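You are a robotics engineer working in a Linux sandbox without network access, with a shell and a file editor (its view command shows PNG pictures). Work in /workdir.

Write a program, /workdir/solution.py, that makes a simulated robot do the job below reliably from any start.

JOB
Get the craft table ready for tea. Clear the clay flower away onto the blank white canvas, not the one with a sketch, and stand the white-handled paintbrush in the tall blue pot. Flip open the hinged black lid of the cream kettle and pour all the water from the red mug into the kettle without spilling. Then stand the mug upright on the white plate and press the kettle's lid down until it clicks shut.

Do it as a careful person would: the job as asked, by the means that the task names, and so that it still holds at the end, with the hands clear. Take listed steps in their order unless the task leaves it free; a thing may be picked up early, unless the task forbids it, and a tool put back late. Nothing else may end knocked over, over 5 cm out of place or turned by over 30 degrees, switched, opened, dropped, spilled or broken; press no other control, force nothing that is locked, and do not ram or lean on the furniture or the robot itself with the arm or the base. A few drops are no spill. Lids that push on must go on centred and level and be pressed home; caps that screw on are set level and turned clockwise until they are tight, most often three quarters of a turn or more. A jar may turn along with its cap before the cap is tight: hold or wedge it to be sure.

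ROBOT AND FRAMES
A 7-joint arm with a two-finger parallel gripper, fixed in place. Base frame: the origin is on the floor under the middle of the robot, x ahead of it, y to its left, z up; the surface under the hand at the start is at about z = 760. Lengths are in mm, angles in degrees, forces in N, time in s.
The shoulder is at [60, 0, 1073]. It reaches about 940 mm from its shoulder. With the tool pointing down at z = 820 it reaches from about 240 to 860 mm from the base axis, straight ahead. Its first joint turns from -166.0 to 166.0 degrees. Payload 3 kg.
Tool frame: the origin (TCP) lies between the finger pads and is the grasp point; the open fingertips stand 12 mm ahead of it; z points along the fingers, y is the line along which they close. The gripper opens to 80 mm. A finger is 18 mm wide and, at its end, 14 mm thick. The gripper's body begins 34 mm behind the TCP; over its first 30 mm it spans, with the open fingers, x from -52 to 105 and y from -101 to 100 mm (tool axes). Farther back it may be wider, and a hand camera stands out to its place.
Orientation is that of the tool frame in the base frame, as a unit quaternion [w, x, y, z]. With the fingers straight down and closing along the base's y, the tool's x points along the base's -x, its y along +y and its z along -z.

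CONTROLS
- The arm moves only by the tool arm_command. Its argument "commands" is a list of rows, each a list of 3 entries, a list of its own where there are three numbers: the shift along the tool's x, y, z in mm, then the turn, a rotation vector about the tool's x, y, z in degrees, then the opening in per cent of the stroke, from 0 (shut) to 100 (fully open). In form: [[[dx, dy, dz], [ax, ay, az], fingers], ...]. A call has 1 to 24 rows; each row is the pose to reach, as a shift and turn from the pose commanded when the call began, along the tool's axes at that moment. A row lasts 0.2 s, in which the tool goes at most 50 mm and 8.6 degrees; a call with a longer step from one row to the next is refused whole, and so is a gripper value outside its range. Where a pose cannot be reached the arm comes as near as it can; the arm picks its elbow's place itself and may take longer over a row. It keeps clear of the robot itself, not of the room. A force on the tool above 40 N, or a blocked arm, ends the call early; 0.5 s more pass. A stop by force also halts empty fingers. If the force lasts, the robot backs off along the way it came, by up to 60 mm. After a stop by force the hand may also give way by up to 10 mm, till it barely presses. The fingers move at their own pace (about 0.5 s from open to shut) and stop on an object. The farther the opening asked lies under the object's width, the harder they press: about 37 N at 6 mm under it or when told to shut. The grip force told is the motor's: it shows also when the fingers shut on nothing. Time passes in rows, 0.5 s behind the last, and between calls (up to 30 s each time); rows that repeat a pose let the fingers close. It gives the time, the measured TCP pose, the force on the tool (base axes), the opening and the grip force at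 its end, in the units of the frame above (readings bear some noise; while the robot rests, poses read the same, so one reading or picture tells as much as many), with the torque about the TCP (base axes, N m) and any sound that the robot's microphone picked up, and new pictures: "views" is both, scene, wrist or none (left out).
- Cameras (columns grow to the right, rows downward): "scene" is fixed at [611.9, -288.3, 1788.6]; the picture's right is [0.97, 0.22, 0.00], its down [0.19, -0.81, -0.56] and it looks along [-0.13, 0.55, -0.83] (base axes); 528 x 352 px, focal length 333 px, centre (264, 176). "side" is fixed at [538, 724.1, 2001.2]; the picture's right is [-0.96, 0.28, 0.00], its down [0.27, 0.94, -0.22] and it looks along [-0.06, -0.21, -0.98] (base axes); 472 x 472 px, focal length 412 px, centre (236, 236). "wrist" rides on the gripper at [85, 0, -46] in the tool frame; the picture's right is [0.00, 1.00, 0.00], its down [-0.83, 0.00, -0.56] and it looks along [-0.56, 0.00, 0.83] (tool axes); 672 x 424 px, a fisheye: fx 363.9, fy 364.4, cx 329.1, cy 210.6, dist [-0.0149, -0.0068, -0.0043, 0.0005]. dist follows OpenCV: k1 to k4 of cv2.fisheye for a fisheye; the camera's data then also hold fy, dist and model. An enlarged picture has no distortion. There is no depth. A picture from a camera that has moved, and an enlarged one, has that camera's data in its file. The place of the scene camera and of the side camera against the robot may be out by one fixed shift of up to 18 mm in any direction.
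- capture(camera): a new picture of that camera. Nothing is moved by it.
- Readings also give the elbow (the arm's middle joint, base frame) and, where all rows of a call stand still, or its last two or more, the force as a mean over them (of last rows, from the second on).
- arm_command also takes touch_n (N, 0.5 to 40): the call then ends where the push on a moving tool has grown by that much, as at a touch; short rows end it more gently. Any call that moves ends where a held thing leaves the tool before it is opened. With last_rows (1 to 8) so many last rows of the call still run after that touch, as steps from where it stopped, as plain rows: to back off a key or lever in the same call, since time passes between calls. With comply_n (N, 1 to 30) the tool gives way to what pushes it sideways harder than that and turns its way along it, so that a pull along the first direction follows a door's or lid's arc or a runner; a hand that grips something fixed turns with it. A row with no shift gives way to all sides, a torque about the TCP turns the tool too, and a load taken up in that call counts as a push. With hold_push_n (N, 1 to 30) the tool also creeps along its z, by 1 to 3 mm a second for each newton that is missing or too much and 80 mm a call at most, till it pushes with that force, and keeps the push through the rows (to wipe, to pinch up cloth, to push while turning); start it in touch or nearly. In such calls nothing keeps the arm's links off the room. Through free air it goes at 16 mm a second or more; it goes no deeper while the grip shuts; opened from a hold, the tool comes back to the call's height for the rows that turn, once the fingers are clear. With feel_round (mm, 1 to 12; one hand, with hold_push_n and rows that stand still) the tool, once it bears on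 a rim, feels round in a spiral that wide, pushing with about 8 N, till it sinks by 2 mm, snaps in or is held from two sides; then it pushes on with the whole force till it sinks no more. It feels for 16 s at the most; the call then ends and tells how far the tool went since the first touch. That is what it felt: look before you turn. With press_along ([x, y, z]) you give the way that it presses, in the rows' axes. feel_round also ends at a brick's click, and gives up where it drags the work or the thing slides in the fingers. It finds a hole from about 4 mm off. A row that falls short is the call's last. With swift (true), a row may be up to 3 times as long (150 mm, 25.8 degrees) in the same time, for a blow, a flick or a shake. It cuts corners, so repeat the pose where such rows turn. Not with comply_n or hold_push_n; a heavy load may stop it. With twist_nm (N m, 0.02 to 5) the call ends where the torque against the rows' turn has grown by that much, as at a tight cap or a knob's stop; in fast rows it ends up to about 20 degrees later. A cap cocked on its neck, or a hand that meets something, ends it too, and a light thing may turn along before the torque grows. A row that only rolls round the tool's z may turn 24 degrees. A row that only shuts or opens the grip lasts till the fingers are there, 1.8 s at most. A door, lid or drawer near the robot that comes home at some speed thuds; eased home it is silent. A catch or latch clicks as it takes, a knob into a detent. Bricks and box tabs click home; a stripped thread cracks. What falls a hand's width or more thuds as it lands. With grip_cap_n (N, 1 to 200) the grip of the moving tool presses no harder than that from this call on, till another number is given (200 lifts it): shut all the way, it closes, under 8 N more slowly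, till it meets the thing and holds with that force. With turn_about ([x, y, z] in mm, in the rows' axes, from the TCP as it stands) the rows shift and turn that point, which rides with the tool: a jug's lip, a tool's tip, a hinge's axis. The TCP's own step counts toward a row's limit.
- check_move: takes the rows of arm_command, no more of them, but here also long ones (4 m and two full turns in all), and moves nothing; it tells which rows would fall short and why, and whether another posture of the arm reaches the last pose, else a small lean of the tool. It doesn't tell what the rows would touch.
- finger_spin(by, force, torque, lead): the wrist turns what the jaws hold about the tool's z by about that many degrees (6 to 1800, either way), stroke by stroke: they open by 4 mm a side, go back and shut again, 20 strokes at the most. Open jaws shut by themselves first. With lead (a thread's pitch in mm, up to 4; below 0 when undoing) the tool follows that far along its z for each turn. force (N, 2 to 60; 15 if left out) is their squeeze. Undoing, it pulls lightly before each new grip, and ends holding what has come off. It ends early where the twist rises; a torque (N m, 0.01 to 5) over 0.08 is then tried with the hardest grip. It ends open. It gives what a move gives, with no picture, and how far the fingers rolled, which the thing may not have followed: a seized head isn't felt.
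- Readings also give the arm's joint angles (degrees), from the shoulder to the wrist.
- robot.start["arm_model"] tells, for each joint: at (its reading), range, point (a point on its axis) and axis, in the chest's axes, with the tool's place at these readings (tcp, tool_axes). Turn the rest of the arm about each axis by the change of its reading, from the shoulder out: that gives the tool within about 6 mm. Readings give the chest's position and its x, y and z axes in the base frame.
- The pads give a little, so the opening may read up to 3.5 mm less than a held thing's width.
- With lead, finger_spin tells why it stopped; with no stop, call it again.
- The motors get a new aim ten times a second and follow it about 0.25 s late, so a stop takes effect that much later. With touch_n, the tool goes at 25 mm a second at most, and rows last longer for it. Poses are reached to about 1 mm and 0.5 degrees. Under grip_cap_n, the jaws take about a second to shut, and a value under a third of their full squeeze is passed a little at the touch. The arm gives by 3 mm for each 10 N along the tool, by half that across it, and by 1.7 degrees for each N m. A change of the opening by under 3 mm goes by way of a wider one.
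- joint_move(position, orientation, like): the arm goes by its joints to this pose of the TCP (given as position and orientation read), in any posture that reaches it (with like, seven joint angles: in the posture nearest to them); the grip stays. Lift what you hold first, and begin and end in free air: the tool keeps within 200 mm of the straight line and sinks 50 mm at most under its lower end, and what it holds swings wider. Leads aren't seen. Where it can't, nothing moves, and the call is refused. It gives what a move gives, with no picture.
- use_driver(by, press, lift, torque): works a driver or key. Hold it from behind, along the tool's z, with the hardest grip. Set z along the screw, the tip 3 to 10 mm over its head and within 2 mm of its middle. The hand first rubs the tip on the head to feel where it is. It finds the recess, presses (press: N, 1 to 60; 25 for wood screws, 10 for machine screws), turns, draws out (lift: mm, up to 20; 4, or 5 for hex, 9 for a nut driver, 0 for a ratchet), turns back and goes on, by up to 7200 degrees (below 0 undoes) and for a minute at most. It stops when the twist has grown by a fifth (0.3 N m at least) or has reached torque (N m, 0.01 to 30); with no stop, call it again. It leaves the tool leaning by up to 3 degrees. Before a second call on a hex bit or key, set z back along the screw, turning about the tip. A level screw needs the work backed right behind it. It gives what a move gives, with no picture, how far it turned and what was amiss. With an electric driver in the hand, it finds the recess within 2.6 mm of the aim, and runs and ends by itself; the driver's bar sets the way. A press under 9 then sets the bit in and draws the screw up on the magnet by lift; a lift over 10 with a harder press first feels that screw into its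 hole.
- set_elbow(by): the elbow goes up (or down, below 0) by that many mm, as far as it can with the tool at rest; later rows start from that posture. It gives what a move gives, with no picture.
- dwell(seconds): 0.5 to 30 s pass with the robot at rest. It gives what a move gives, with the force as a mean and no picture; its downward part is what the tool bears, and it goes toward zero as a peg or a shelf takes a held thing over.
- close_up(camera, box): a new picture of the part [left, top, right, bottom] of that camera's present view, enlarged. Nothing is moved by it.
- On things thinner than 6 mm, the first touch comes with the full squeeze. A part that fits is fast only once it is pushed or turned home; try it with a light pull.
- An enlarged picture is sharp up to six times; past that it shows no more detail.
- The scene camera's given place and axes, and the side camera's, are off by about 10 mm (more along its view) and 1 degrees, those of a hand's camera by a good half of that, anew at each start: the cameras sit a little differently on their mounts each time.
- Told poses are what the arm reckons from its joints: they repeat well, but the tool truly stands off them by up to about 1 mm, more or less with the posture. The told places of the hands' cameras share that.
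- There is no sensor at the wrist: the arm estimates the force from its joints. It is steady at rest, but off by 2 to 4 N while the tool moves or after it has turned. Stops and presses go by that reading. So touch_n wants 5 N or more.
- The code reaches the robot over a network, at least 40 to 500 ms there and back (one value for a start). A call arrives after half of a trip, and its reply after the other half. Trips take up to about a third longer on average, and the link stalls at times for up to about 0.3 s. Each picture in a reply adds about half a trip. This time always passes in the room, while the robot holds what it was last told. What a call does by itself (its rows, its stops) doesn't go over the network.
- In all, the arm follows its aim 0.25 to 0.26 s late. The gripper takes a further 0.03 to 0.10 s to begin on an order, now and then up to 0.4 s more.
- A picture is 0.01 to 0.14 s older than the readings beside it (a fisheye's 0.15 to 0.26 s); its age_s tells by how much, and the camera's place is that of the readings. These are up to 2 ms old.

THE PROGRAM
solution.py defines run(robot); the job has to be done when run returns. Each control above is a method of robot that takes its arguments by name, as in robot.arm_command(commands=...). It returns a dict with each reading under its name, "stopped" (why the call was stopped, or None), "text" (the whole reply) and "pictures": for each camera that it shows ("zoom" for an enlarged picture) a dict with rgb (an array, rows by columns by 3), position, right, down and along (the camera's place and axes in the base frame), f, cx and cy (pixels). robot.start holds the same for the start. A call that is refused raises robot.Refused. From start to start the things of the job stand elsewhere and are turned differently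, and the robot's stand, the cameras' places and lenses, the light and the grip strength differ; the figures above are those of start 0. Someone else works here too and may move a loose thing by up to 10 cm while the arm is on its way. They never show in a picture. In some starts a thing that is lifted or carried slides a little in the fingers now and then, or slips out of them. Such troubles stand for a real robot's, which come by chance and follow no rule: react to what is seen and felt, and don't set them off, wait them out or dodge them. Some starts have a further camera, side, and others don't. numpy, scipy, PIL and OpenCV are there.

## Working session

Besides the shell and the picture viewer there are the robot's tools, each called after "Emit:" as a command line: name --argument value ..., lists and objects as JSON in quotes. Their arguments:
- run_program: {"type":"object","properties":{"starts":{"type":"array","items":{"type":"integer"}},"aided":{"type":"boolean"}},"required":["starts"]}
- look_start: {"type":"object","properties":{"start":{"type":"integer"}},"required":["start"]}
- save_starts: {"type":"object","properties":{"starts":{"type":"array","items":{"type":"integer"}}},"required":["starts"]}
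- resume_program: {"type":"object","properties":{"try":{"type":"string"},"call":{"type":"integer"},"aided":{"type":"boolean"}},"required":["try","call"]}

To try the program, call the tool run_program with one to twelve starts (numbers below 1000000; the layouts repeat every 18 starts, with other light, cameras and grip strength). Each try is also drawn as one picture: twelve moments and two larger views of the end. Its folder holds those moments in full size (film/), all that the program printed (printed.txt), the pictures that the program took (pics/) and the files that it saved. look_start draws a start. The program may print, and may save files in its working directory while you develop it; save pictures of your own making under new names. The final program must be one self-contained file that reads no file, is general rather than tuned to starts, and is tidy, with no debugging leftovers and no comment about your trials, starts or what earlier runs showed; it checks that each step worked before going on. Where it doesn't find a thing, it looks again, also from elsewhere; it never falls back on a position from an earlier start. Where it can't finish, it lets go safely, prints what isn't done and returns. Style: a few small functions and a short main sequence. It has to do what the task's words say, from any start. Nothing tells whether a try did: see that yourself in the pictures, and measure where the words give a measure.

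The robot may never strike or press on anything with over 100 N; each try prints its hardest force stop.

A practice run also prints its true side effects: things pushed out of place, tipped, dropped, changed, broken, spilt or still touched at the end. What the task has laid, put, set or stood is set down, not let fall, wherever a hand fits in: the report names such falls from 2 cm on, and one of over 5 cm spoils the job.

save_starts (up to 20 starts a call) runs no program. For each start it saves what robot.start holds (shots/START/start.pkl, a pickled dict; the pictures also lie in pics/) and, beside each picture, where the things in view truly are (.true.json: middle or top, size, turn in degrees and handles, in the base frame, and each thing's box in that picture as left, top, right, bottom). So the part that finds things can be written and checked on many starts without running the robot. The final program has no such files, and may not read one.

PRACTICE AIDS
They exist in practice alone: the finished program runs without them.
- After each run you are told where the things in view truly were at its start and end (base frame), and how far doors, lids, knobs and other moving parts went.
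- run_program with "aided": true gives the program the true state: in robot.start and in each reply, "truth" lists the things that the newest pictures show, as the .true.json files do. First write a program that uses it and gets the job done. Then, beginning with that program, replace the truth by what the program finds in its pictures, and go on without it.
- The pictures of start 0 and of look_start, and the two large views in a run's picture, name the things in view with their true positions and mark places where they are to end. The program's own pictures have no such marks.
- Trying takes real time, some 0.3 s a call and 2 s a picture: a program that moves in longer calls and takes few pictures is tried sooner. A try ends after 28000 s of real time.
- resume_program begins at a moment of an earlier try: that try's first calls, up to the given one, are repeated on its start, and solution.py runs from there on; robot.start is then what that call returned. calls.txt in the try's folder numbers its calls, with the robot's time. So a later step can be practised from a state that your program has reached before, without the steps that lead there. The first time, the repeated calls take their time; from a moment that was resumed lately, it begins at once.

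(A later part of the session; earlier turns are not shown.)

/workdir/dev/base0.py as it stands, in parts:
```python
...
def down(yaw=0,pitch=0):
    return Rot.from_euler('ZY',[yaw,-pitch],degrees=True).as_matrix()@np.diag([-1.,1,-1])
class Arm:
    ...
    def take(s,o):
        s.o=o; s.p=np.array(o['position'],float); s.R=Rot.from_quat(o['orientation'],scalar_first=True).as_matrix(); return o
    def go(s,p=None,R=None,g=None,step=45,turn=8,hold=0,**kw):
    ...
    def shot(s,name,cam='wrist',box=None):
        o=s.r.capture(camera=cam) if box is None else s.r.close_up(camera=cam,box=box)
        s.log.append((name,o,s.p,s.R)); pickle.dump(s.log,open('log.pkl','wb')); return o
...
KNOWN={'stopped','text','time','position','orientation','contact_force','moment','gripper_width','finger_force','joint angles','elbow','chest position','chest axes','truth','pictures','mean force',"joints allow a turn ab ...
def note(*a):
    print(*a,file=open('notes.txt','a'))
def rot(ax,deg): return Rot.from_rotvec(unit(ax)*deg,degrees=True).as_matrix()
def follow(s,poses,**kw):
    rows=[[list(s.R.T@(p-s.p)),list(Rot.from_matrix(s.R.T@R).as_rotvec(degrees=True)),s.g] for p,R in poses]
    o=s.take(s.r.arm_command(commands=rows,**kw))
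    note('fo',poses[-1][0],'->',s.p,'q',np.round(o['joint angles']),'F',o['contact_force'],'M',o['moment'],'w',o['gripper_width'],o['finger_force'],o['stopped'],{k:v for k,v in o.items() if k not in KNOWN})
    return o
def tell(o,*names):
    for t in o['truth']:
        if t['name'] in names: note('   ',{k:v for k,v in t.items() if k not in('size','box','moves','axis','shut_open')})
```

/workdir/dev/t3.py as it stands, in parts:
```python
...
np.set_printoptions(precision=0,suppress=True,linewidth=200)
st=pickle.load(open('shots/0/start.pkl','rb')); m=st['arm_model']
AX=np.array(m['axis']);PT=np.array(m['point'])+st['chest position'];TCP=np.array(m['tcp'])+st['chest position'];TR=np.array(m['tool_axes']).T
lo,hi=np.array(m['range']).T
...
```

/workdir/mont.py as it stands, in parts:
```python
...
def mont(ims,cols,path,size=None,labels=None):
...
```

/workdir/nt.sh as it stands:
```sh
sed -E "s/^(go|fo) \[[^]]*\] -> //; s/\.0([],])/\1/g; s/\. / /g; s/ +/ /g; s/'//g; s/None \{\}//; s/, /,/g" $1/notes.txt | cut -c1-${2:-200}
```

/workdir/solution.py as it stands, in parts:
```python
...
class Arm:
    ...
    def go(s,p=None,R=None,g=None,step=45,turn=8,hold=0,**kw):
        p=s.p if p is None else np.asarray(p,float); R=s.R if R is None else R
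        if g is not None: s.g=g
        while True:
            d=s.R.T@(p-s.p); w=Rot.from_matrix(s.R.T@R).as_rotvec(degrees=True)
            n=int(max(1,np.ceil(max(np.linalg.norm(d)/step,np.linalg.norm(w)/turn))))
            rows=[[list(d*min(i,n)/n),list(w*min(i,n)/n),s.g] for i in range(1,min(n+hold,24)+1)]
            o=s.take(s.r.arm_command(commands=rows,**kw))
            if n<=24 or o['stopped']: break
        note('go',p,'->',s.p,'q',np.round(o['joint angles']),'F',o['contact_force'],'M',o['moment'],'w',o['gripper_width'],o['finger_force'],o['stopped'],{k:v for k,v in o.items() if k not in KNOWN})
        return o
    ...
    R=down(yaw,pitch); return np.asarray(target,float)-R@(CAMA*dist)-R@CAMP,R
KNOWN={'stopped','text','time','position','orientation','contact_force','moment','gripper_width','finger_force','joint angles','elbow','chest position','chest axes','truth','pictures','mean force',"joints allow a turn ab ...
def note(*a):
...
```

```bash
cd /workdir; sh nt.sh runs/004_start0 | sed -E 's/,handles[^}]*\]\]//; s/ M \[[^]]*\]//' | tail -n +13; python3 -c "
import pickle;from mont import *
L=pickle.load(open('runs/004_start0/log.pkl','rb'))
D={n:list(o['pictures'].values())[0]['rgb'] for n,o,p,R in L}
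ks=['p60','p70','p80','p100','pl','pl2','pl3','c2']
mont([cv2.resize(D[k],None,fx=400/max(D[k].shape),fy=400/max(D[k].shape),interpolation=cv2.INTER_AREA) for k in ks],4,'v/a.png',labels=ks)
"
```

```text
[ 453.7 378.2 1123.9] q [-27 -1 51 129 85 82 52.] F [-1.9,-1,-1.8] w 6.2 36.4 
 {name: mug,centre: [390,396,1133],yaw: -162,tilt: 106,foot_top_z: [1080,1186]}
[ 445 403.3 1162 ] q [-30 -15 60 119 56 72 80.] F [-1.2,-0.7,-1] w 6.0 37.3 
[ 439.2 417.5 1177.8] q [-61 -36 97 90 7 94 104.] F [-2.1,-0.2,-3.7] w 6.2 36.7 
[ 400.1 501.3 1189.5] q [ 13 -10 40 119 19 40 -23.] F [2.1,0,-2.9] w 6.0 36.9 
[ 324.6 724.3 1148.5] q [ 38 29 40 84 -30 46 20.] F [1.9,0.7,-1.8] w 6.2 37.5 
[365.5 784.2 871.1] q [ 51 60 25 69 -41 28 25.] F [2,1.5,-2.5] w 6.2 36.9 
[365.6 784.4 854 ] q [ 52 62 24 68 -42 27 25.] F [-0.7,-1,-0.4] w 6.0 37.3 stopped in row 9: the force on the tool changed by as much as was asked; the commanded pose now lies on th
 {name: mug,centre: [416,767,816],yaw: -21,tilt: 4,foot_top_z: [765,867]}
 {name: side plate,centre: [398,770,770],yaw: -22,tilt: 0,foot_top_z: [760,780]}
[365.6 784.5 854 ] q [ 52 62 24 68 -42 27 25.] F [-0.6,-0.9,0.9] w 24.2 0.1 
[353.3 757 905.9] q [ 49 51 25 81 -41 26 28.] F [0,-0.2,-1] w 24.2 0.0 
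 {name: mug,centre: [417,771,814],yaw: -21,tilt: 0,foot_top_z: [766,861]}
 {name: side plate,centre: [398,770,770],yaw: -22,tilt: 0,foot_top_z: [760,780]}
[ 329.9 560.4 1149.1] q [ 14 -5 49 121 8 32 -7.] F [1.1,-0.8,0] w 24.2 0.1 
[ 300 349.6 1151.6] q [ 8 -33 40 131 21 77 37.] F [-0.6,-1.8,0.6] w 0.0 27.8 
[ 307.2 350.4 1030.1] q [ 6 -26 47 143 22 57 37.] F [-1.8,-1.6,0.9] w 0.0 27.4 
[ 361.4 349.9 1046.6] q [ 0 -19 47 137 16 58 37.] F [-3.1,-1.2,0.8] w 0.0 27.7 None {heard: click}
 {name: kettle lid,centre: [414,350,959],pivot: [356,351,959],now: -0.0}
 {name: kettle,centre: [386,351,858],yaw: 180,tilt: 0,foot_top_z: [760,956]}
[ 401.6 350.4 1031.8] q [ -4 -11 48 133 10 54 38.] F [-1.4,-0.4,-0.4] w 0.0 27.8 
 {name: kettle lid,centre: [414,350,959],pivot: [356,351,959],now: -0.0}
 {name: kettle,centre: [386,351,858],yaw: 180,tilt: 0,foot_top_z: [760,956]}
[ 423.3 349.7 1012.9] q [ -5 -5 49 131 5 52 40.] F [-2.7,-1.5,1.3] w 0.0 28.2 
 {name: kettle lid,centre: [414,350,959],pivot: [356,351,959],now: -0.0}
 {name: kettle,centre: [386,351,858],yaw: 180,tilt: 0,foot_top_z: [760,956]}
[ 423.4 349.7 1010 ] q [ -5 -4 49 132 5 52 41.] F [-1.9,-1.6,1.1] w 0.0 27.8 
 {name: kettle lid,centre: [414,350,959],pivot: [356,351,959],now: -0.0}
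[ 423.3 349.8 1007.3] q [ -5 -4 49 132 4 51 41.] F [-3.1,-0.7,1.3] w 0.0 27.7 
 {name: kettle lid,centre: [414,350,959],pivot: [356,351,959],now: -0.0}
[ 423.4 349.3 1004.9] q [ -5 -4 49 132 4 51 41.] F [-1.7,-1,1.2] w 0.0 27.8 
 {name: kettle lid,centre: [414,350,959],pivot: [356,351,959],now: -0.0}
[ 423.2 349.7 1002.2] q [ -5 -4 49 132 4 51 41.] F [-2,-2.3,1.3] w 0.0 27.4 
 {name: kettle lid,centre: [414,350,959],pivot: [356,351,959],now: -0.0}
[423.6 349.5 999.4] q [ -5 -3 49 132 3 50 42.] F [-2.1,-1.3,-0.8] w 0.0 27.9 
 {name: kettle lid,centre: [414,350,959],pivot: [356,351,959],now: -0.0}
[423.6 349.7 998.3] q [ -5 -3 49 132 3 50 42.] F [-1.8,-2.8,2.8] w 0.0 28.0 
 {name: kettle lid,centre: [414,350,959],pivot: [356,351,959],now: -0.0}
[423.6 349.7 998.3] q [ -5 -3 49 132 3 50 42.] F [-3.2,-4,9.8] w 0.0 27.6 
 {name: kettle lid,centre: [414,350,959],pivot: [356,351,959],now: -0.0}
[423.6 349.7 998.2] q [ -5 -3 49 132 3 50 42.] F [-4.5,-5,14.9] w 0.0 27.8 
 {name: kettle lid,centre: [414,350,959],pivot: [356,351,959],now: -0.0}
[ 423.2 349.2 1072.2] q [ -4 -11 46 127 9 61 37.] F [-1.3,-2.3,-0.2] w 0.0 27.5 
```

View /workdir/v/a.png

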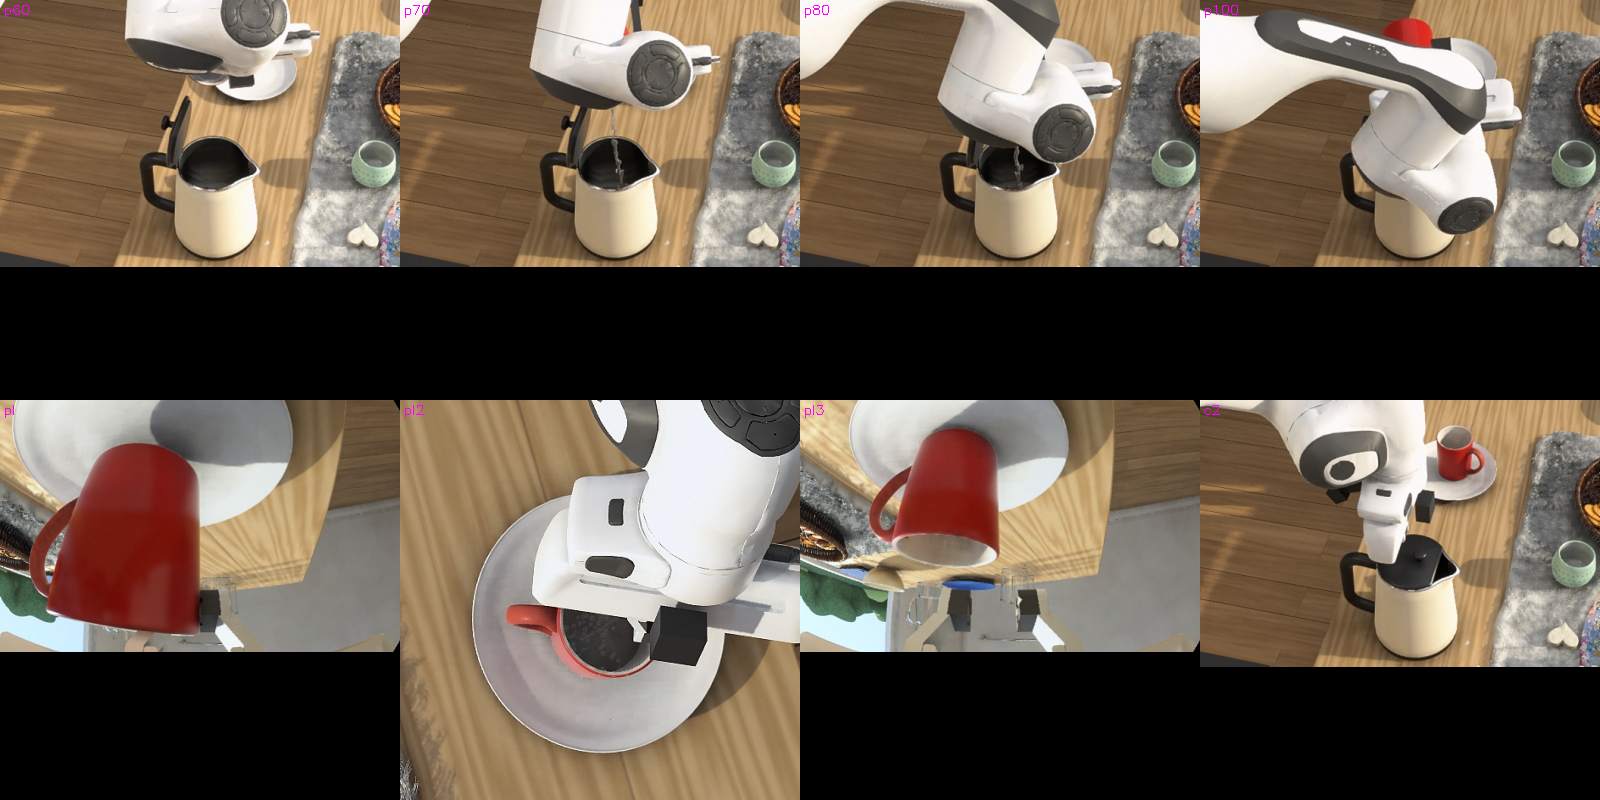

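```bash
cd /workdir; cat > dev/e4.py <<'E'
def jm(a,p,R,like=None):
    t=a.o['time']
    try:
        o=a.take(a.r.joint_move(position=list(map(float,p)),orientation=list(Rot.from_matrix(R).as_quat(scalar_first=True)),**({'like':like} if like else {})))
        note('jm',a.p-p,o['joint angles'],o['time']-t,o['stopped'],{k:v for k,v in o.items() if k not in KNOWN})
    except a.r.Refused as e: note('refused',e)
def run(robot):
    a=Arm(robot); Z=np.array([0,0,1.])
    sc=robot.start['pictures']['scene']; c=sc['position']+sc['along']*720
    y=-sc['along']; z=sc['down']
    jm(a,c+z*90,np.column_stack([np.cross(-y,z),-y,z])); a.shot('hy','scene',[174,86,354,266])
    jm(a,c+z*90,np.column_stack([y,np.cross(z,y),z])); a.shot('hx','scene',[174,86,354,266])
    jm(a,[400,-300,1200],down(150),[-30,-10,0,110,0,80,-180])
    jm(a,[100,550,1200],down(0),[80,-10,0,110,0,80,80])
    jm(a,[500,200,1200],down(0),[70,-20,-50,110,0,80,20])
    jm(a,[500,200,1200],down(0),[20,-20,0,110,0,80,20])
    R=down(0,8); p=np.array([748,285,796.])
    a.go(p-R[:,2]*150,R,g=90); a.shot('f0'); a.go(p,step=20,hold=1); a.go(g=0,grip_cap_n=20); a.go(p-R[:,2]*130,step=20); tell(a.shot('f1'),'clay flower')
    a.go([694,-23,920]); a.go([694,-23,815]); a.go([694,-23,790],step=3,touch_n=6); tell(a.shot('f2'),'clay flower'); a.go(g=90,grip_cap_n=200); a.go(a.p+150*Z); tell(a.shot('f3'),'clay flower')
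    d=np.array([.707,-.707,0]); R=down(-45,-30); b=np.array([615,217,772.])+25*d; p=b+[0,0,12]+d*2
    a.go(p+Z*100,R,g=35); a.shot('b0'); a.go(p+Z*10,step=20,hold=1); a.go(p-Z*8,step=2,touch_n=6); a.go(a.p+Z*1); a.go(g=0); p=a.p; a.go(p+Z*100,step=20); tell(a.shot('b1'),'flat paintbrush')
    end=R.T@(np.array([615,217,772.])-93*d-p)
    a.go([620,100,1100]); R=down(0,60); P=np.array([941,11,764.])-R@end
    a.go([750,30,1100],R); a.shot('b2'); a.go(P+Z*120); tell(a.shot('b3'),'flat paintbrush'); a.go(P+Z*12,step=15); a.go(P-Z*5,step=3,touch_n=5); tell(a.shot('b4'),'flat paintbrush'); a.go(g=40); a.go(a.p-a.R[:,2]*80,step=20);  tell(a.shot('b5'),'flat paintbrush','brush pot')
    a.go([700,50,1100],down(0,30)); tell(a.shot('b6',box=[230,100,430,300]),'flat paintbrush','brush pot')
    K=np.array([416,350,959.]); u=np.array([1.,0,0]); ax=np.cross(u,Z); H=K-60*u
    def lid(t):
        R=rot(ax,t*35/82)@down(); return H+rot(ax,t)@(74.5*u+22*Z)-R[:,2]*3,R
    p,R=lid(0)
    a.go(p+[0,0,100],R,g=60); a.shot('k'); a.go(p,R,step=15); a.go(g=0,grip_cap_n=15)
    follow(a,[lid(t) for t in np.linspace(0,80,20)[1:]]); a.go(g=60); tell(a.shot('k1'),'kettle lid'); a.go(g=0)
    follow(a,[lid(t) for t in np.linspace(80,8,20)[1:]])
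    for t in (6,4,2,0,-2): a.go(*lid(t)); tell(a.shot('k2'),'kettle lid')
    a.go(g=60); a.go(a.p+Z*100)
E
cat dev/base0.py dev/e4.py > solution.py
```

```text
(no output)
```

Emit:
run_program --starts '[0]' --aided true

```text
start 0: the program ran to its end; ended at 92 s after 63 calls; force stops 0; side effects: clay flower was dropped, not set down; clay flower was let fall 13 cm into its place; picture: runs/005_start0/film.png
truly, at the start (base frame, mm): clay flower middle [749.0, 281.0, 789.0], turned -180.0 degrees; blank canvas middle [694.0, -23.0, 768.0], turned 2.0 degrees; flat paintbrush middle [615.0, 217.0, 772.0], turned -45.0 degrees; brush pot top [941.0, 11.0, 764.0], turned 115.0 degrees; kettle lid middle [414.0, 349.0, 959.0], turned to -0.0 degrees (shut 0.0, open 82.0); mug middle [304.0, 114.0, 807.0], turned -143.0 degrees; kettle middle [386.0, 350.0, 858.0], turned -180.0 degrees; side plate middle [398.0, 770.0, 770.0], turned -22.0 degrees
truly, at the end (base frame, mm): clay flower middle [710.0, 93.0, 785.0], turned 168.0 degrees; blank canvas middle [694.0, -27.0, 768.0], turned 1.0 degrees; flat paintbrush middle [941.0, 13.0, 857.0], turned 15.0 degrees; brush pot top [941.0, 11.0, 764.0], turned 115.0 degrees; kettle lid middle [413.0, 350.0, 959.0], turned to -0.0 degrees (shut 0.0, open 82.0); mug middle [304.0, 114.0, 807.0], turned -143.0 degrees; kettle middle [385.0, 351.0, 858.0], turned 180.0 degrees; side plate middle [398.0, 770.0, 770.0], turned -22.0 degrees; kettle switch middle [362.0, 447.0, 782.0], turned to 0.0 degrees (shut 0.0, open 14.0); clay heart middle [694.0, 384.0, 774.0], turned 180.0 degrees; water pot middle [693.0, 534.0, 800.0], turned -180.0 degrees
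truly, parts that move: kettle lid turns from 0 (shut) to 82 (open) degrees: -0 at the start, -0 to 81.7 on the way, -0 at the end; dryer switch turns from -10 (shut) to 10 (open) degrees: -10 at the start, -10 to -10 on the way, -10 at the end; silver bottle flip lid turns from 0 (shut) to 150 (open) degrees: -0 at the start, -0 to -0 on the way, -0 at the end; ivory bottle flip lid turns from 0 (shut) to 150 (open) degrees: -0 at the start, -0 to -0 on the way, -0 at the end; stone taupe bottle flip lid turns from 0 (shut) to 150 (open) degrees: -0 at the start, -0 to -0 on the way, -0 at the end; slate grey bottle flip lid turns from 0 (shut) to 150 (open) degrees: 0 at the start, 0 to 0 on the way, 0 at the end; kettle switch turns from 0 (shut) to 14 (open) degrees: -0 at the start, -0 to -0 on the way, 0 at the end; raw sienna bottle flip lid turns from 0 (shut) to 150 (open) degrees: 0 at the start, 0 to 0 on the way, 0 at the end
```

```bash
cd /workdir; sh nt.sh runs/005_start0 330 | sed -E 's/,handles[^}]*\]\]//; s/ M \[[^]]*\]//; s/ q \[[^]]*\]//; s/name: //;s/,pivot[^]]*\]//' ; python3 -c "
import pickle;from mont import *
L=pickle.load(open('runs/005_start0/log.pkl','rb'))
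D={n:list(o['pictures'].values())[0]['rgb'] for n,o,p,R in L}
ims=[]
for (n,o,p,R),ax in zip(L[:2],(0,1)):
    d=o['pictures']['zoom']; t=np.arange(-150,150,.5); X=p+t[None,:,None]*R[:,ax]+(t[:,None,None]-100)*R[:,2]-d['position']
    u=(X@d['right'])/(X@d['along'])*d['f']+d['cx']; v=(X@d['down'])/(X@d['along'])*d['f']+d['cy']
    im=cv2.remap(d['rgb'],u.astype('f'),v.astype('f'),1)
    for i in range(0,600,20):
        for j in range(0,600,20): cv2.circle(im,(i,j),2 if i%100==0 and j%100==0 else 1,(0,0,255) if i==300 or j==500 else (0,200,0),-1)
    ims.append(im)
mont(ims,2,'v/b.png')
ks=['f0','f1','f2','b0','b1','b2','b3','b5']
mont([D[k] for k in ks],4,'v/a.png',labels=ks,size=(420,265))
"
```

```text
jm [-0.2 -0.8 0.5] [4.9,-11.1,16.8,128.6,-52.9,79.7,26.9] 2.1 
jm [ 0 0.2 -0.1] [25.7,-10.3,-2.3,128.1,-55.7,82.9,-61.2] 2.9 
jm [-0.3 0.1 0 ] [-31.8,-19.7,-8.3,120.3,-2.6,79.2,-189] 3.9000000000000004 
jm [-0.1 -0.1 0.4] [71.4,-2.2,14.1,102.1,0.6,80,85.5] 7.200000000000001 
jm [ 0.2 -0.7 0.1] [66.4,-18.1,-36.3,114.9,-10.7,80.1,33.2] 2.099999999999998 
jm [ 0.1 -0.2 -0.1] [20.8,-14.2,3.2,115.2,0.9,79,23.6] 2.0 
[726.8 284.7 945 ] F [1.9,1.9,0.1] w 72.0 0.0 
[748.2 285.2 797.5] F [1.4,-0.2,2.2] w 72.0 0.1 
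[748.6 285.6 798.9] F [-1.2,2,4.1] w 54.6 16.7 
[730.1 283.5 922 ] F [-0.8,0.5,-1.9] w 54.3 18.2 
 {clay flower,centre: [729,272,913],yaw: 176,tilt: 8,foot_top_z: [888,938]}
[713.2 120.6 923.2] F [1.8,-5.2,2.1] w 35.1 0.1 stopped in row 5: the held thing left the tool; the commanded pose is now the measured one {stopped in row 5: the held thing left the tool; the commanded pose is now the measured one}
[693.7 -17 813.5] F [-0.6,-0.8,1.1] w 0.0 28.4 
[694.6 -22.1 789.9] F [0.7,1.7,2.9] w 0.0 28.3 
 {clay flower,centre: [710,93,785],yaw: 168,tilt: 0,foot_top_z: [768,803]}
[693.7 -22.3 790 ] F [-0.9,1.5,5.2] w 71.8 0.0 
[692.9 -22.6 939.1] F [0.4,2,-1.5] w 71.8 0.0 
 {clay flower,centre: [710,93,785],yaw: 168,tilt: 0,foot_top_z: [768,803]}
[634.9 198.6 884 ] F [-0.7,1.6,0.8] w 27.8 0.0 
[633.9 197.7 794 ] F [0,1.8,0.3] w 27.8 0.0 
[634.9 198 782.9] F [-0.8,-2,-0.9] w 27.8 0.0 stopped in row 9: the force on the tool changed by as much as was asked; the commanded pose now lies on the rows line,as far along as the tool got {stopped in row 9: "the force on the tool changed by as much as was asked; the commanded pos
[634.9 197.8 783.8] F [-0.5,-1.7,0.2] w 27.8 0.1 
[634.8 197.8 783.8] F [-0.7,-2,0.2] w 6.0 37.0 
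[633.6 197.2 883.8] F [-0.7,-0.5,0.4] w 6.0 36.9 
 {flat paintbrush,centre: [615,217,872],yaw: -45,tilt: 1,foot_top_z: [868,876]}
[ 619.4 99.8 1100.1] F [-1.5,-0.9,0.8] w 6.0 36.8 
[ 749.7 30.5 1099.9] F [0.4,-1.3,-2.3] w 6.0 36.6 
[ 929.6 11 1004.6] F [1.7,0.8,-1.9] w 6.0 37.6 
 {flat paintbrush,centre: [942,12,978],yaw: 167,tilt: 90,foot_top_z: [885,1071]}
[929.8 11.6 896.7] F [0.9,-0.8,-1.1] w 6.0 36.8 
[929.1 11.5 883.5] F [0,-3,0.3] w 6.0 36.7 stopped in row 6: the force on the tool changed by as much as was asked; the commanded pose now lies on the rows line,as far along as the tool got {stopped in row 6: "the force on the tool changed by as much as was asked; the commanded po
 {flat paintbrush,centre: [941,13,857],yaw: 152,tilt: 90,foot_top_z: [764,950]}
[929 11.5 883.3] F [0.4,-1.8,-0.6] w 32.0 0.0 
[859.6 11.7 922.9] F [-0.8,0.3,-3.6] w 32.0 0.1 
 {flat paintbrush,centre: [941,13,857],yaw: 15,tilt: 90,foot_top_z: [764,950]}
 {brush pot,top: [941,11,764],yaw: 115.0}
 {brush pot,centre: [941,11,808],yaw: 115,tilt: 0,foot_top_z: [760,855]}
[ 701 49.7 1100.7] F [-1.2,1.3,0] w 32.0 0.1 
 {flat paintbrush,centre: [941,13,857],yaw: 15,tilt: 90,foot_top_z: [764,950]}
 {brush pot,top: [941,11,764],yaw: 115.0}
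 {brush pot,centre: [941,11,808],yaw: 115,tilt: 0,foot_top_z: [760,855]}
[ 429 350.9 1085.2] F [0,2,-1.2] w 48.1 0.1 
[431.7 350 984.2] F [-1.3,-0.1,0.6] w 48.1 0.1 
[431.8 349.6 983.6] F [0.2,-2.9,1] w 23.1 13.7 
[ 345.1 350.2 1039 ] F [0.1,-1,-0.6] w 23.1 14.3 
[ 345.2 351.1 1038.2] F [-1,0.1,-1] w 48.1 0.2 
 {kettle lid,centre: [364,350,1016],now: 81.7}
[ 344.4 350.5 1038.4] F [-0.4,-2.7,-0.2] w 23.1 13.6 
[427 349.9 994.4] F [-2.9,-4.9,0.9] w 23.1 14.1 
[428.2 349.8 991.9] F [-1.8,-5.2,0.6] w 23.1 13.9 
 {kettle lid,centre: [413,350,966],now: 7.0}
[429.2 350.2 989.6] F [1.2,-4,0.6] w 23.1 14.0 
 {kettle lid,centre: [413,350,964],now: 4.9}
[430.2 350.1 986.3] F [3.3,-2.4,0.8] w 23.1 13.6 
 {kettle lid,centre: [413,350,961],now: 2.4}
[430.6 350.3 983.7] F [2.9,-1.8,1.5] w 23.1 14.0 None {heard: click}
 {kettle lid,centre: [413,350,959],now: 0.3}
[431.5 349.9 983.1] F [0.7,-2.9,3.4] w 23.1 13.7 
 {kettle lid,centre: [413,350,959],now: -0.0}
[431.8 349.8 983.1] F [0.5,0,0.4] w 48.1 0.0 
[ 428.8 350.8 1081.2] F [-0.8,-0.1,1.2] w 48.1 0.0 
```

View /workdir/v/b.png

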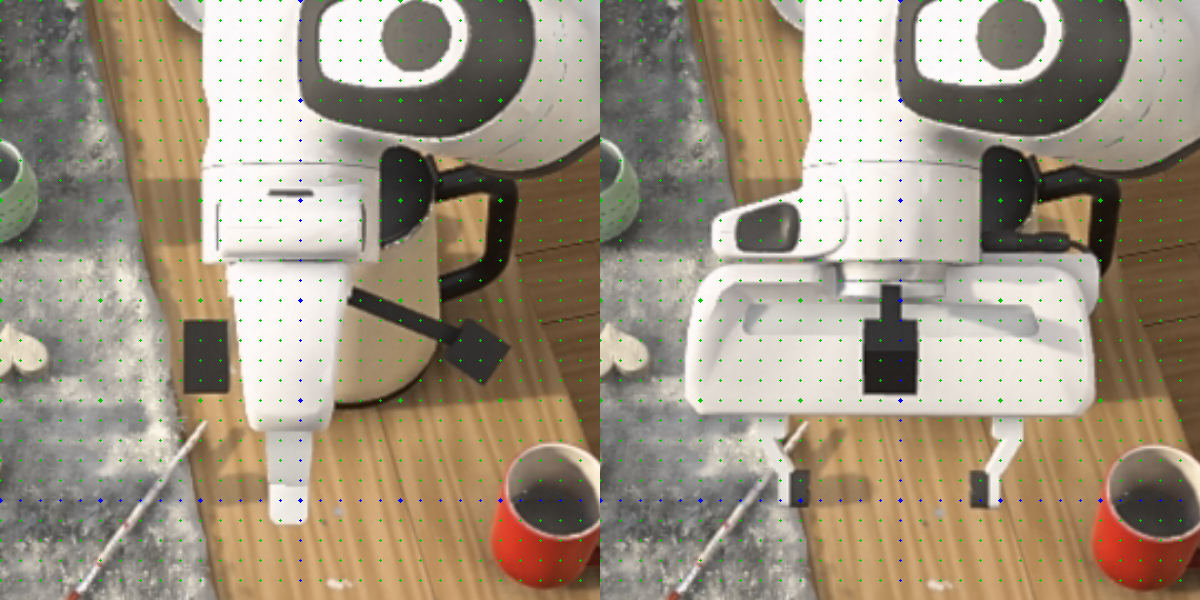

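View /workdir/v/a.png

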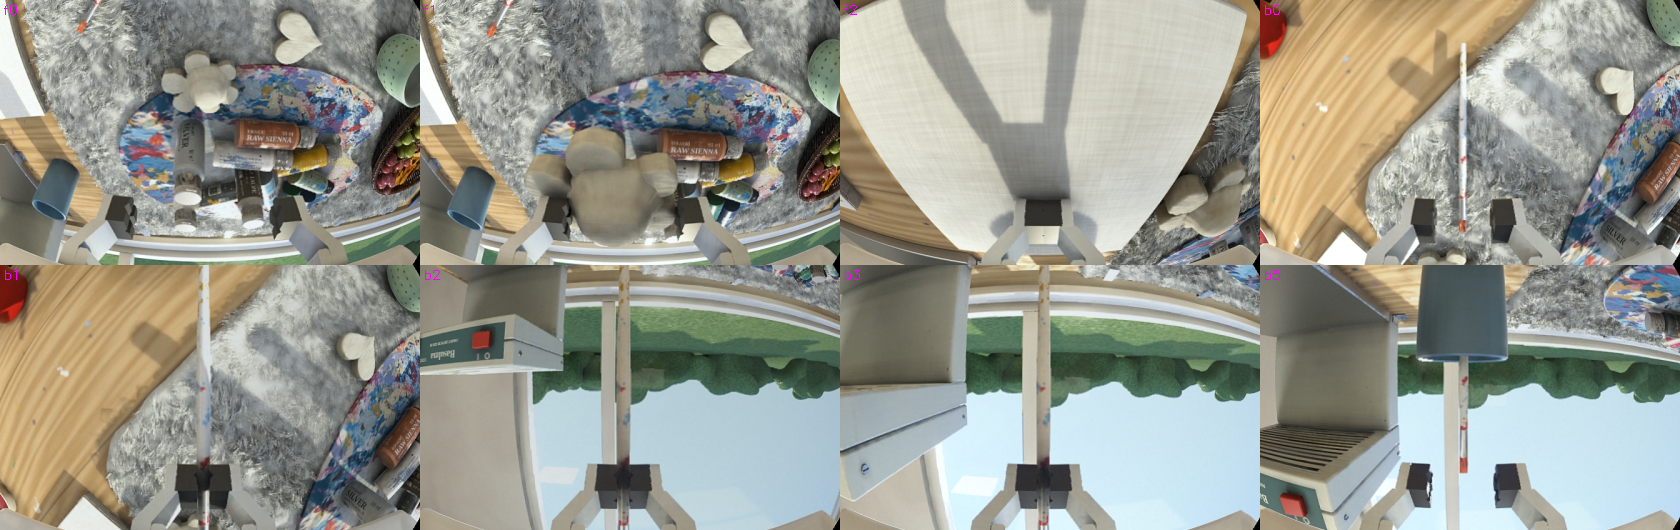

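```bash
cd /workdir; mkdir -p src; cat > src/10_geometry.py <<'E'
"""Gets the craft table ready for tea. Lengths are in mm, angles in degrees, poses are 4 x 4 matrices."""
import itertools

import cv2
import numpy as np
from scipy import ndimage
from scipy.optimize import least_squares
from scipy.spatial import cKDTree
from scipy.spatial.transform import Rotation

TABLE = 760.0
TRAVEL_HEIGHT = TABLE + 420
X, Y, Z = np.eye(3)


class Setback(Exception):
    """A step did not work out."""


# ---------------------------------------------------------------- geometry

def norm(v):
    return np.linalg.norm(v, axis=-1)


def unit(v):
    return v / (norm(v)[..., None] + 1e-12)


def heading(angle):
    a = np.radians(angle)
    return np.stack([np.cos(a), np.sin(a), np.zeros_like(a)], axis=-1)


def bearing(v):
    return np.degrees(np.arctan2(v[..., 1], v[..., 0]))


def wrapped(angle):
    return (angle + 180) % 360 - 180


def shift(v):
    pose = np.eye(4)
    pose[:3, 3] = v
    return pose


def turn(axis, angle):
    pose = np.eye(4)
    pose[:3, :3] = cv2.Rodrigues(np.radians(angle) * np.asarray(axis, float))[0]
    return pose


def place(pose):
    return pose[..., :3, 3]


def carried(pose, points):
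    """Points given in a pose's own axes, in the axes that the pose is given in."""
    return points @ np.swapaxes(pose[..., :3, :3], -1, -2) + place(pose)[..., None, :]


def between(a, b, part):
    """The poses this part of the way from the poses a to the poses b."""
    spin = Rotation.from_matrix(np.swapaxes(a[..., :3, :3], -1, -2) @ b[..., :3, :3]).as_rotvec()
    pose = a + (b - a) * part
    pose[..., :3, :3] = a[..., :3, :3] @ Rotation.from_rotvec(spin * part).as_matrix()
    return pose


def pointing(at, yaw, lean=0):
    """A tool pose with the fingers down, leaning towards yaw, and the camera on the side behind them."""
    return shift(at) @ turn(Z, yaw) @ turn(Y, 180 - lean)


def raised(pose, by):
    return shift(by * Z) @ pose


def backed(pose, by):
    return pose @ shift(-by * Z)


def overhead(pose):
    """The pose lifted clear of everything on the table and drawn in to an easy reach."""
    out = pose.copy()
    out[:2, 3] *= np.clip(norm(pose[:2, 3]), 380, 620) / norm(pose[:2, 3])
    out[2, 3] = max(pose[2, 3], TRAVEL_HEIGHT)
    return out


def ring(radius, height, count=36, first=0, last=360):
    return radius * heading(first + (np.arange(count) + 0.5) * (last - first) / count) + height * Z


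def balls(radius, a, b=None, count=1):
    """A row of balls, each as x, y, z and radius."""
    return np.c_[np.linspace(a, a if b is None else b, count), np.full(count, radius)]

E
cat > src/20_arm.py <<'E'

# ---------------------------------------------------------------- the arm

HAND = np.vstack([
    balls(20, (0, -85, -53), (0, 85, -53), 9), balls(29, (0, -75, -85), (0, 75, -85), 5),
    balls(18, (-40, 0, -62), (-40, 0, -82), 2), balls(23, (94, 0, -72)), balls(12, (60, 0, -90)),
    balls(30, (0, -62, -128), (0, 62, -128), 2), balls(50, (0, 0, -135), (0, 0, -250), 3)])
NO_LOAD = np.zeros((0, 4))


def fingers(width):
    return np.vstack([balls(10, (0, side * (width / 2 + 7), 3), (0, side * (width / 2 + 17), -27), 3)
                      for side in (-1, 1)])


class Chain:
    """The arm's kinematics, for many postures at once."""

    def __init__(self, start):
        model = start["arm_model"]
        chest = shift(start["chest position"])
        chest[:3, :3] = np.transpose(start["chest axes"])
        tool = shift(model["tcp"])
        tool[:3, :3] = np.transpose(model["tool_axes"])
        self.tool = chest @ tool
        self.points = carried(chest, np.array(model["point"]))
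        self.axes = unit(np.array(model["axis"])) @ chest[:3, :3].T
        self.at = np.array(model["at"])
        self.low, self.high = np.transpose(model["range"])

    def forward(self, q):
        """The tool's pose, and a point and an axis for each joint."""
        link = np.tile(np.eye(4), (len(q), 1, 1))
        points, axes = [], []
        for point, axis, angle in zip(self.points, self.axes, np.radians(q - self.at).T[..., None, None]):
            points.append(link[:, :3, :3] @ point + place(link))
            axes.append(link[:, :3, :3] @ axis)
            k = np.cross(np.eye(3), axis)
            link[:, :3, :3] = link[:, :3, :3] @ (np.eye(3) + np.sin(angle) * k + (1 - np.cos(angle)) * (k @ k))
            link[:, :3, 3] = points[-1] - link[:, :3, :3] @ point
        return link @ self.tool, np.stack(points, 1), np.stack(axes, 1)

    def track(self, q, goal, rounds):
        """The postures that the least joint motion brings to the goal poses, and by how much they miss."""
        for _ in range(rounds):
            tool, points, axes = self.forward(q)
            spin = Rotation.from_matrix(goal[:, :3, :3] @ np.swapaxes(tool[:, :3, :3], 1, 2)).as_rotvec()
            error = np.c_[(place(goal) - place(tool)) / 300, spin]
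            effect = np.concatenate([np.cross(axes, place(tool)[:, None] - points) / 300, axes], axis=2)
            step = effect @ np.linalg.solve(np.swapaxes(effect, 1, 2) @ effect + 1e-3 * np.eye(6), error[..., None])
            step = np.degrees(step[..., 0])
            q = np.clip(q + step / np.maximum(1, norm(step) / 30)[:, None], self.low, self.high)
        return q, 300 * norm(error)

    def posture(self, goal, swing):
        """Postures for the goal poses with the elbow up and swung aside by about so much."""
        towards = bearing(place(goal) - 150 * goal[:, :3, 2] - self.points[0])
        yaw = np.degrees(np.arctan2(-goal[:, 1, 0] - goal[:, 0, 1], goal[:, 1, 1] - goal[:, 0, 0]))
        middle = (self.low[6] + self.high[6]) / 2
        q = np.tile([0.0, 0, 0, 110, 0, 70, 0], (len(goal), 1))
        q[:, 0], q[:, 2], q[:, 6] = towards + swing, -swing, wrapped(towards - yaw - middle) + middle
        return self.track(q, goal, 14)[0]

    def body(self, q, load):
        """Middles and radii of balls that cover the forearm, the hand and what rides with it."""
        tool, points, axes = self.forward(q)
        riding = np.concatenate([np.broadcast_to(b, (len(q),) + b.shape[-2:]) for b in (HAND, load)], axis=1)
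        forearm = [points[:, 4] - back * axes[:, 4] + aside * axes[:, 5]
                   for back, aside in ((0, 0), (0, 72), (80, 60), (160, 25), (230, 0), (310, 0))]
        middles = np.concatenate([np.stack(forearm, 1), carried(tool, riding[..., :3])], axis=1)
        return middles, np.c_[np.full((len(q), len(forearm)), 58), riding[..., 3]]

    def strain(self, q):
        """Zero for an easy posture; it grows near the joints' stops, at full stretch and with the elbow far back."""
        room = np.minimum(q - self.low, self.high - q).min(axis=1)
        return sum(np.maximum(0, lack) ** 2 for lack in (1 - room / 12, (42 - q[:, 3]) / 12, (-50 - q[:, 1]) / 12))


class Arm:
    """Moves the tool to poses in the base frame and keeps the newest reading."""

    def __init__(self, robot):
        self.robot = robot
        self.chain = Chain(robot.start)
        self.opening = 100.0
        self.load = NO_LOAD
        self.sounds = []
        self.read(robot.start)

    def read(self, reply):
        self.pose = shift(reply["position"])
        self.pose[:3, :3] = Rotation.from_quat(np.roll(reply["orientation"], -1)).as_matrix()
        self.joints = np.array(reply["joint angles"])
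        self.width = reply["gripper_width"]
        self.sounds.append(str(reply.get("heard", "")))
        return reply["stopped"]

    def rows(self, poses, **options):
        """Runs through the poses in one call; gives the reason if that was stopped."""
        steps = np.linalg.inv(self.pose) @ np.array(poses)
        spins = Rotation.from_matrix(steps[:, :3, :3]).as_rotvec(degrees=True)
        rows = [[step.tolist(), spin.tolist(), self.opening] for step, spin in zip(place(steps), spins)]
        return self.read(self.robot.arm_command(commands=rows, **options))

    def gap(self, goal):
        """The distance and the angle from the tool to a pose."""
        step = np.linalg.inv(self.pose) @ goal
        return norm(place(step)), np.degrees(Rotation.from_matrix(step[:3, :3]).magnitude())

    def follow(self, poses):
        stopped = self.rows(poses)
        if stopped or max(self.gap(poses[-1])) > 8:
            raise Setback(stopped or "the arm fell short")

    def move(self, *goals, pace=1.0):
        """Goes straight from goal to goal, starting and stopping softly."""
        for goal in goals:
            start, (distance, angle) = self.pose, self.gap(goal)
            count = int(max(distance / 28, angle / 4.8) / pace) + 2
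            calls = -(-count // 24)
            ease = (1 - np.cos(np.linspace(0, np.pi, -(-count // calls) + 1)[1:])) / 2
            for call in range(calls):
                self.follow([between(start, goal, (call + part) / calls) for part in ease])

    def feel(self, goal, force=7):
        """Creeps towards the goal; tells whether something was touched on the way."""
        count = int(np.clip(self.gap(goal)[0] / 2.5, 2, 24))
        parts = np.linspace(0, 1, count + 1)[1:]
        return bool(self.rows([between(self.pose, goal, part) for part in parts], touch_n=force))

    def jaws(self, width, force=200):
        self.opening = float(np.clip(width / 0.8, 0, 100))
        self.rows([self.pose] * 2, grip_cap_n=force)

    def swing_to(self, goal, posture):
        """Goes by the joints, high above the table, into a given posture."""
        quaternion = np.roll(Rotation.from_matrix(goal[:3, :3]).as_quat(), 1)
        try:
            stopped = self.read(self.robot.joint_move(
                position=place(goal).tolist(), orientation=quaternion.tolist(), like=posture.tolist()))
        except self.robot.Refused as refusal:
            stopped = str(refusal)
        if stopped:
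            raise Setback(stopped)

E
cat > dev/collect.py <<'E'
import pickle
def note(*a): print(*a,file=open('notes.txt','a'))
def run(robot):
    arm=Arm(robot); log=[]; T={t['name']:t for t in robot.start['truth']}
    def go(g):
        try: arm.swing_to(g,arm.chain.posture(g[None],0)[0])
        except Setback as e:
            note('setback',e)
            try: arm.move(g)
            except Setback as e: note('setback2',e)
    def shot(name):
        o=robot.capture(camera='wrist'); T.update({t['name']:t for t in o['truth']})
        log.append((name,o['pictures']['wrist'],arm.pose,arm.width))
    for i,az in enumerate(np.linspace(-45,67,9)):
        r,lean,yaw=[(340,12,0),(480,-22,25),(340,12,0),(480,-22,-25)][i%4]
        go(pointing(r*heading(az)+1270*Z,az+yaw,lean)); shot('s%d'%i)
    for name in ['side plate','kettle lid','mug','flat paintbrush','clay flower','blank canvas','brush pot']:
        c=np.array(T[name].get('centre',T[name].get('top')))
        for k,(side,back) in enumerate([(0,0),(70,50),(-70,50)] if name in('clay flower','brush pot') else [(0,0)]):
            r=min(max(norm(c[:2])-60,380),720)-back; az=bearing(c); z=1180 if name=='kettle lid' else 1130
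            at=r*heading(az)+side*heading(az+90)+z*Z
            lean=np.degrees(np.arctan2(norm(c[:2])-r+75,z+55-c[2]))-31
            go(pointing(at,az,max(lean,-20 if r<560 else -5))); shot(name+str(k))
    pickle.dump((log,T,robot.start),open('log.pkl','wb'))
E
cat src/10_geometry.py src/20_arm.py dev/collect.py > solution.py
```

```text
(no output)
```

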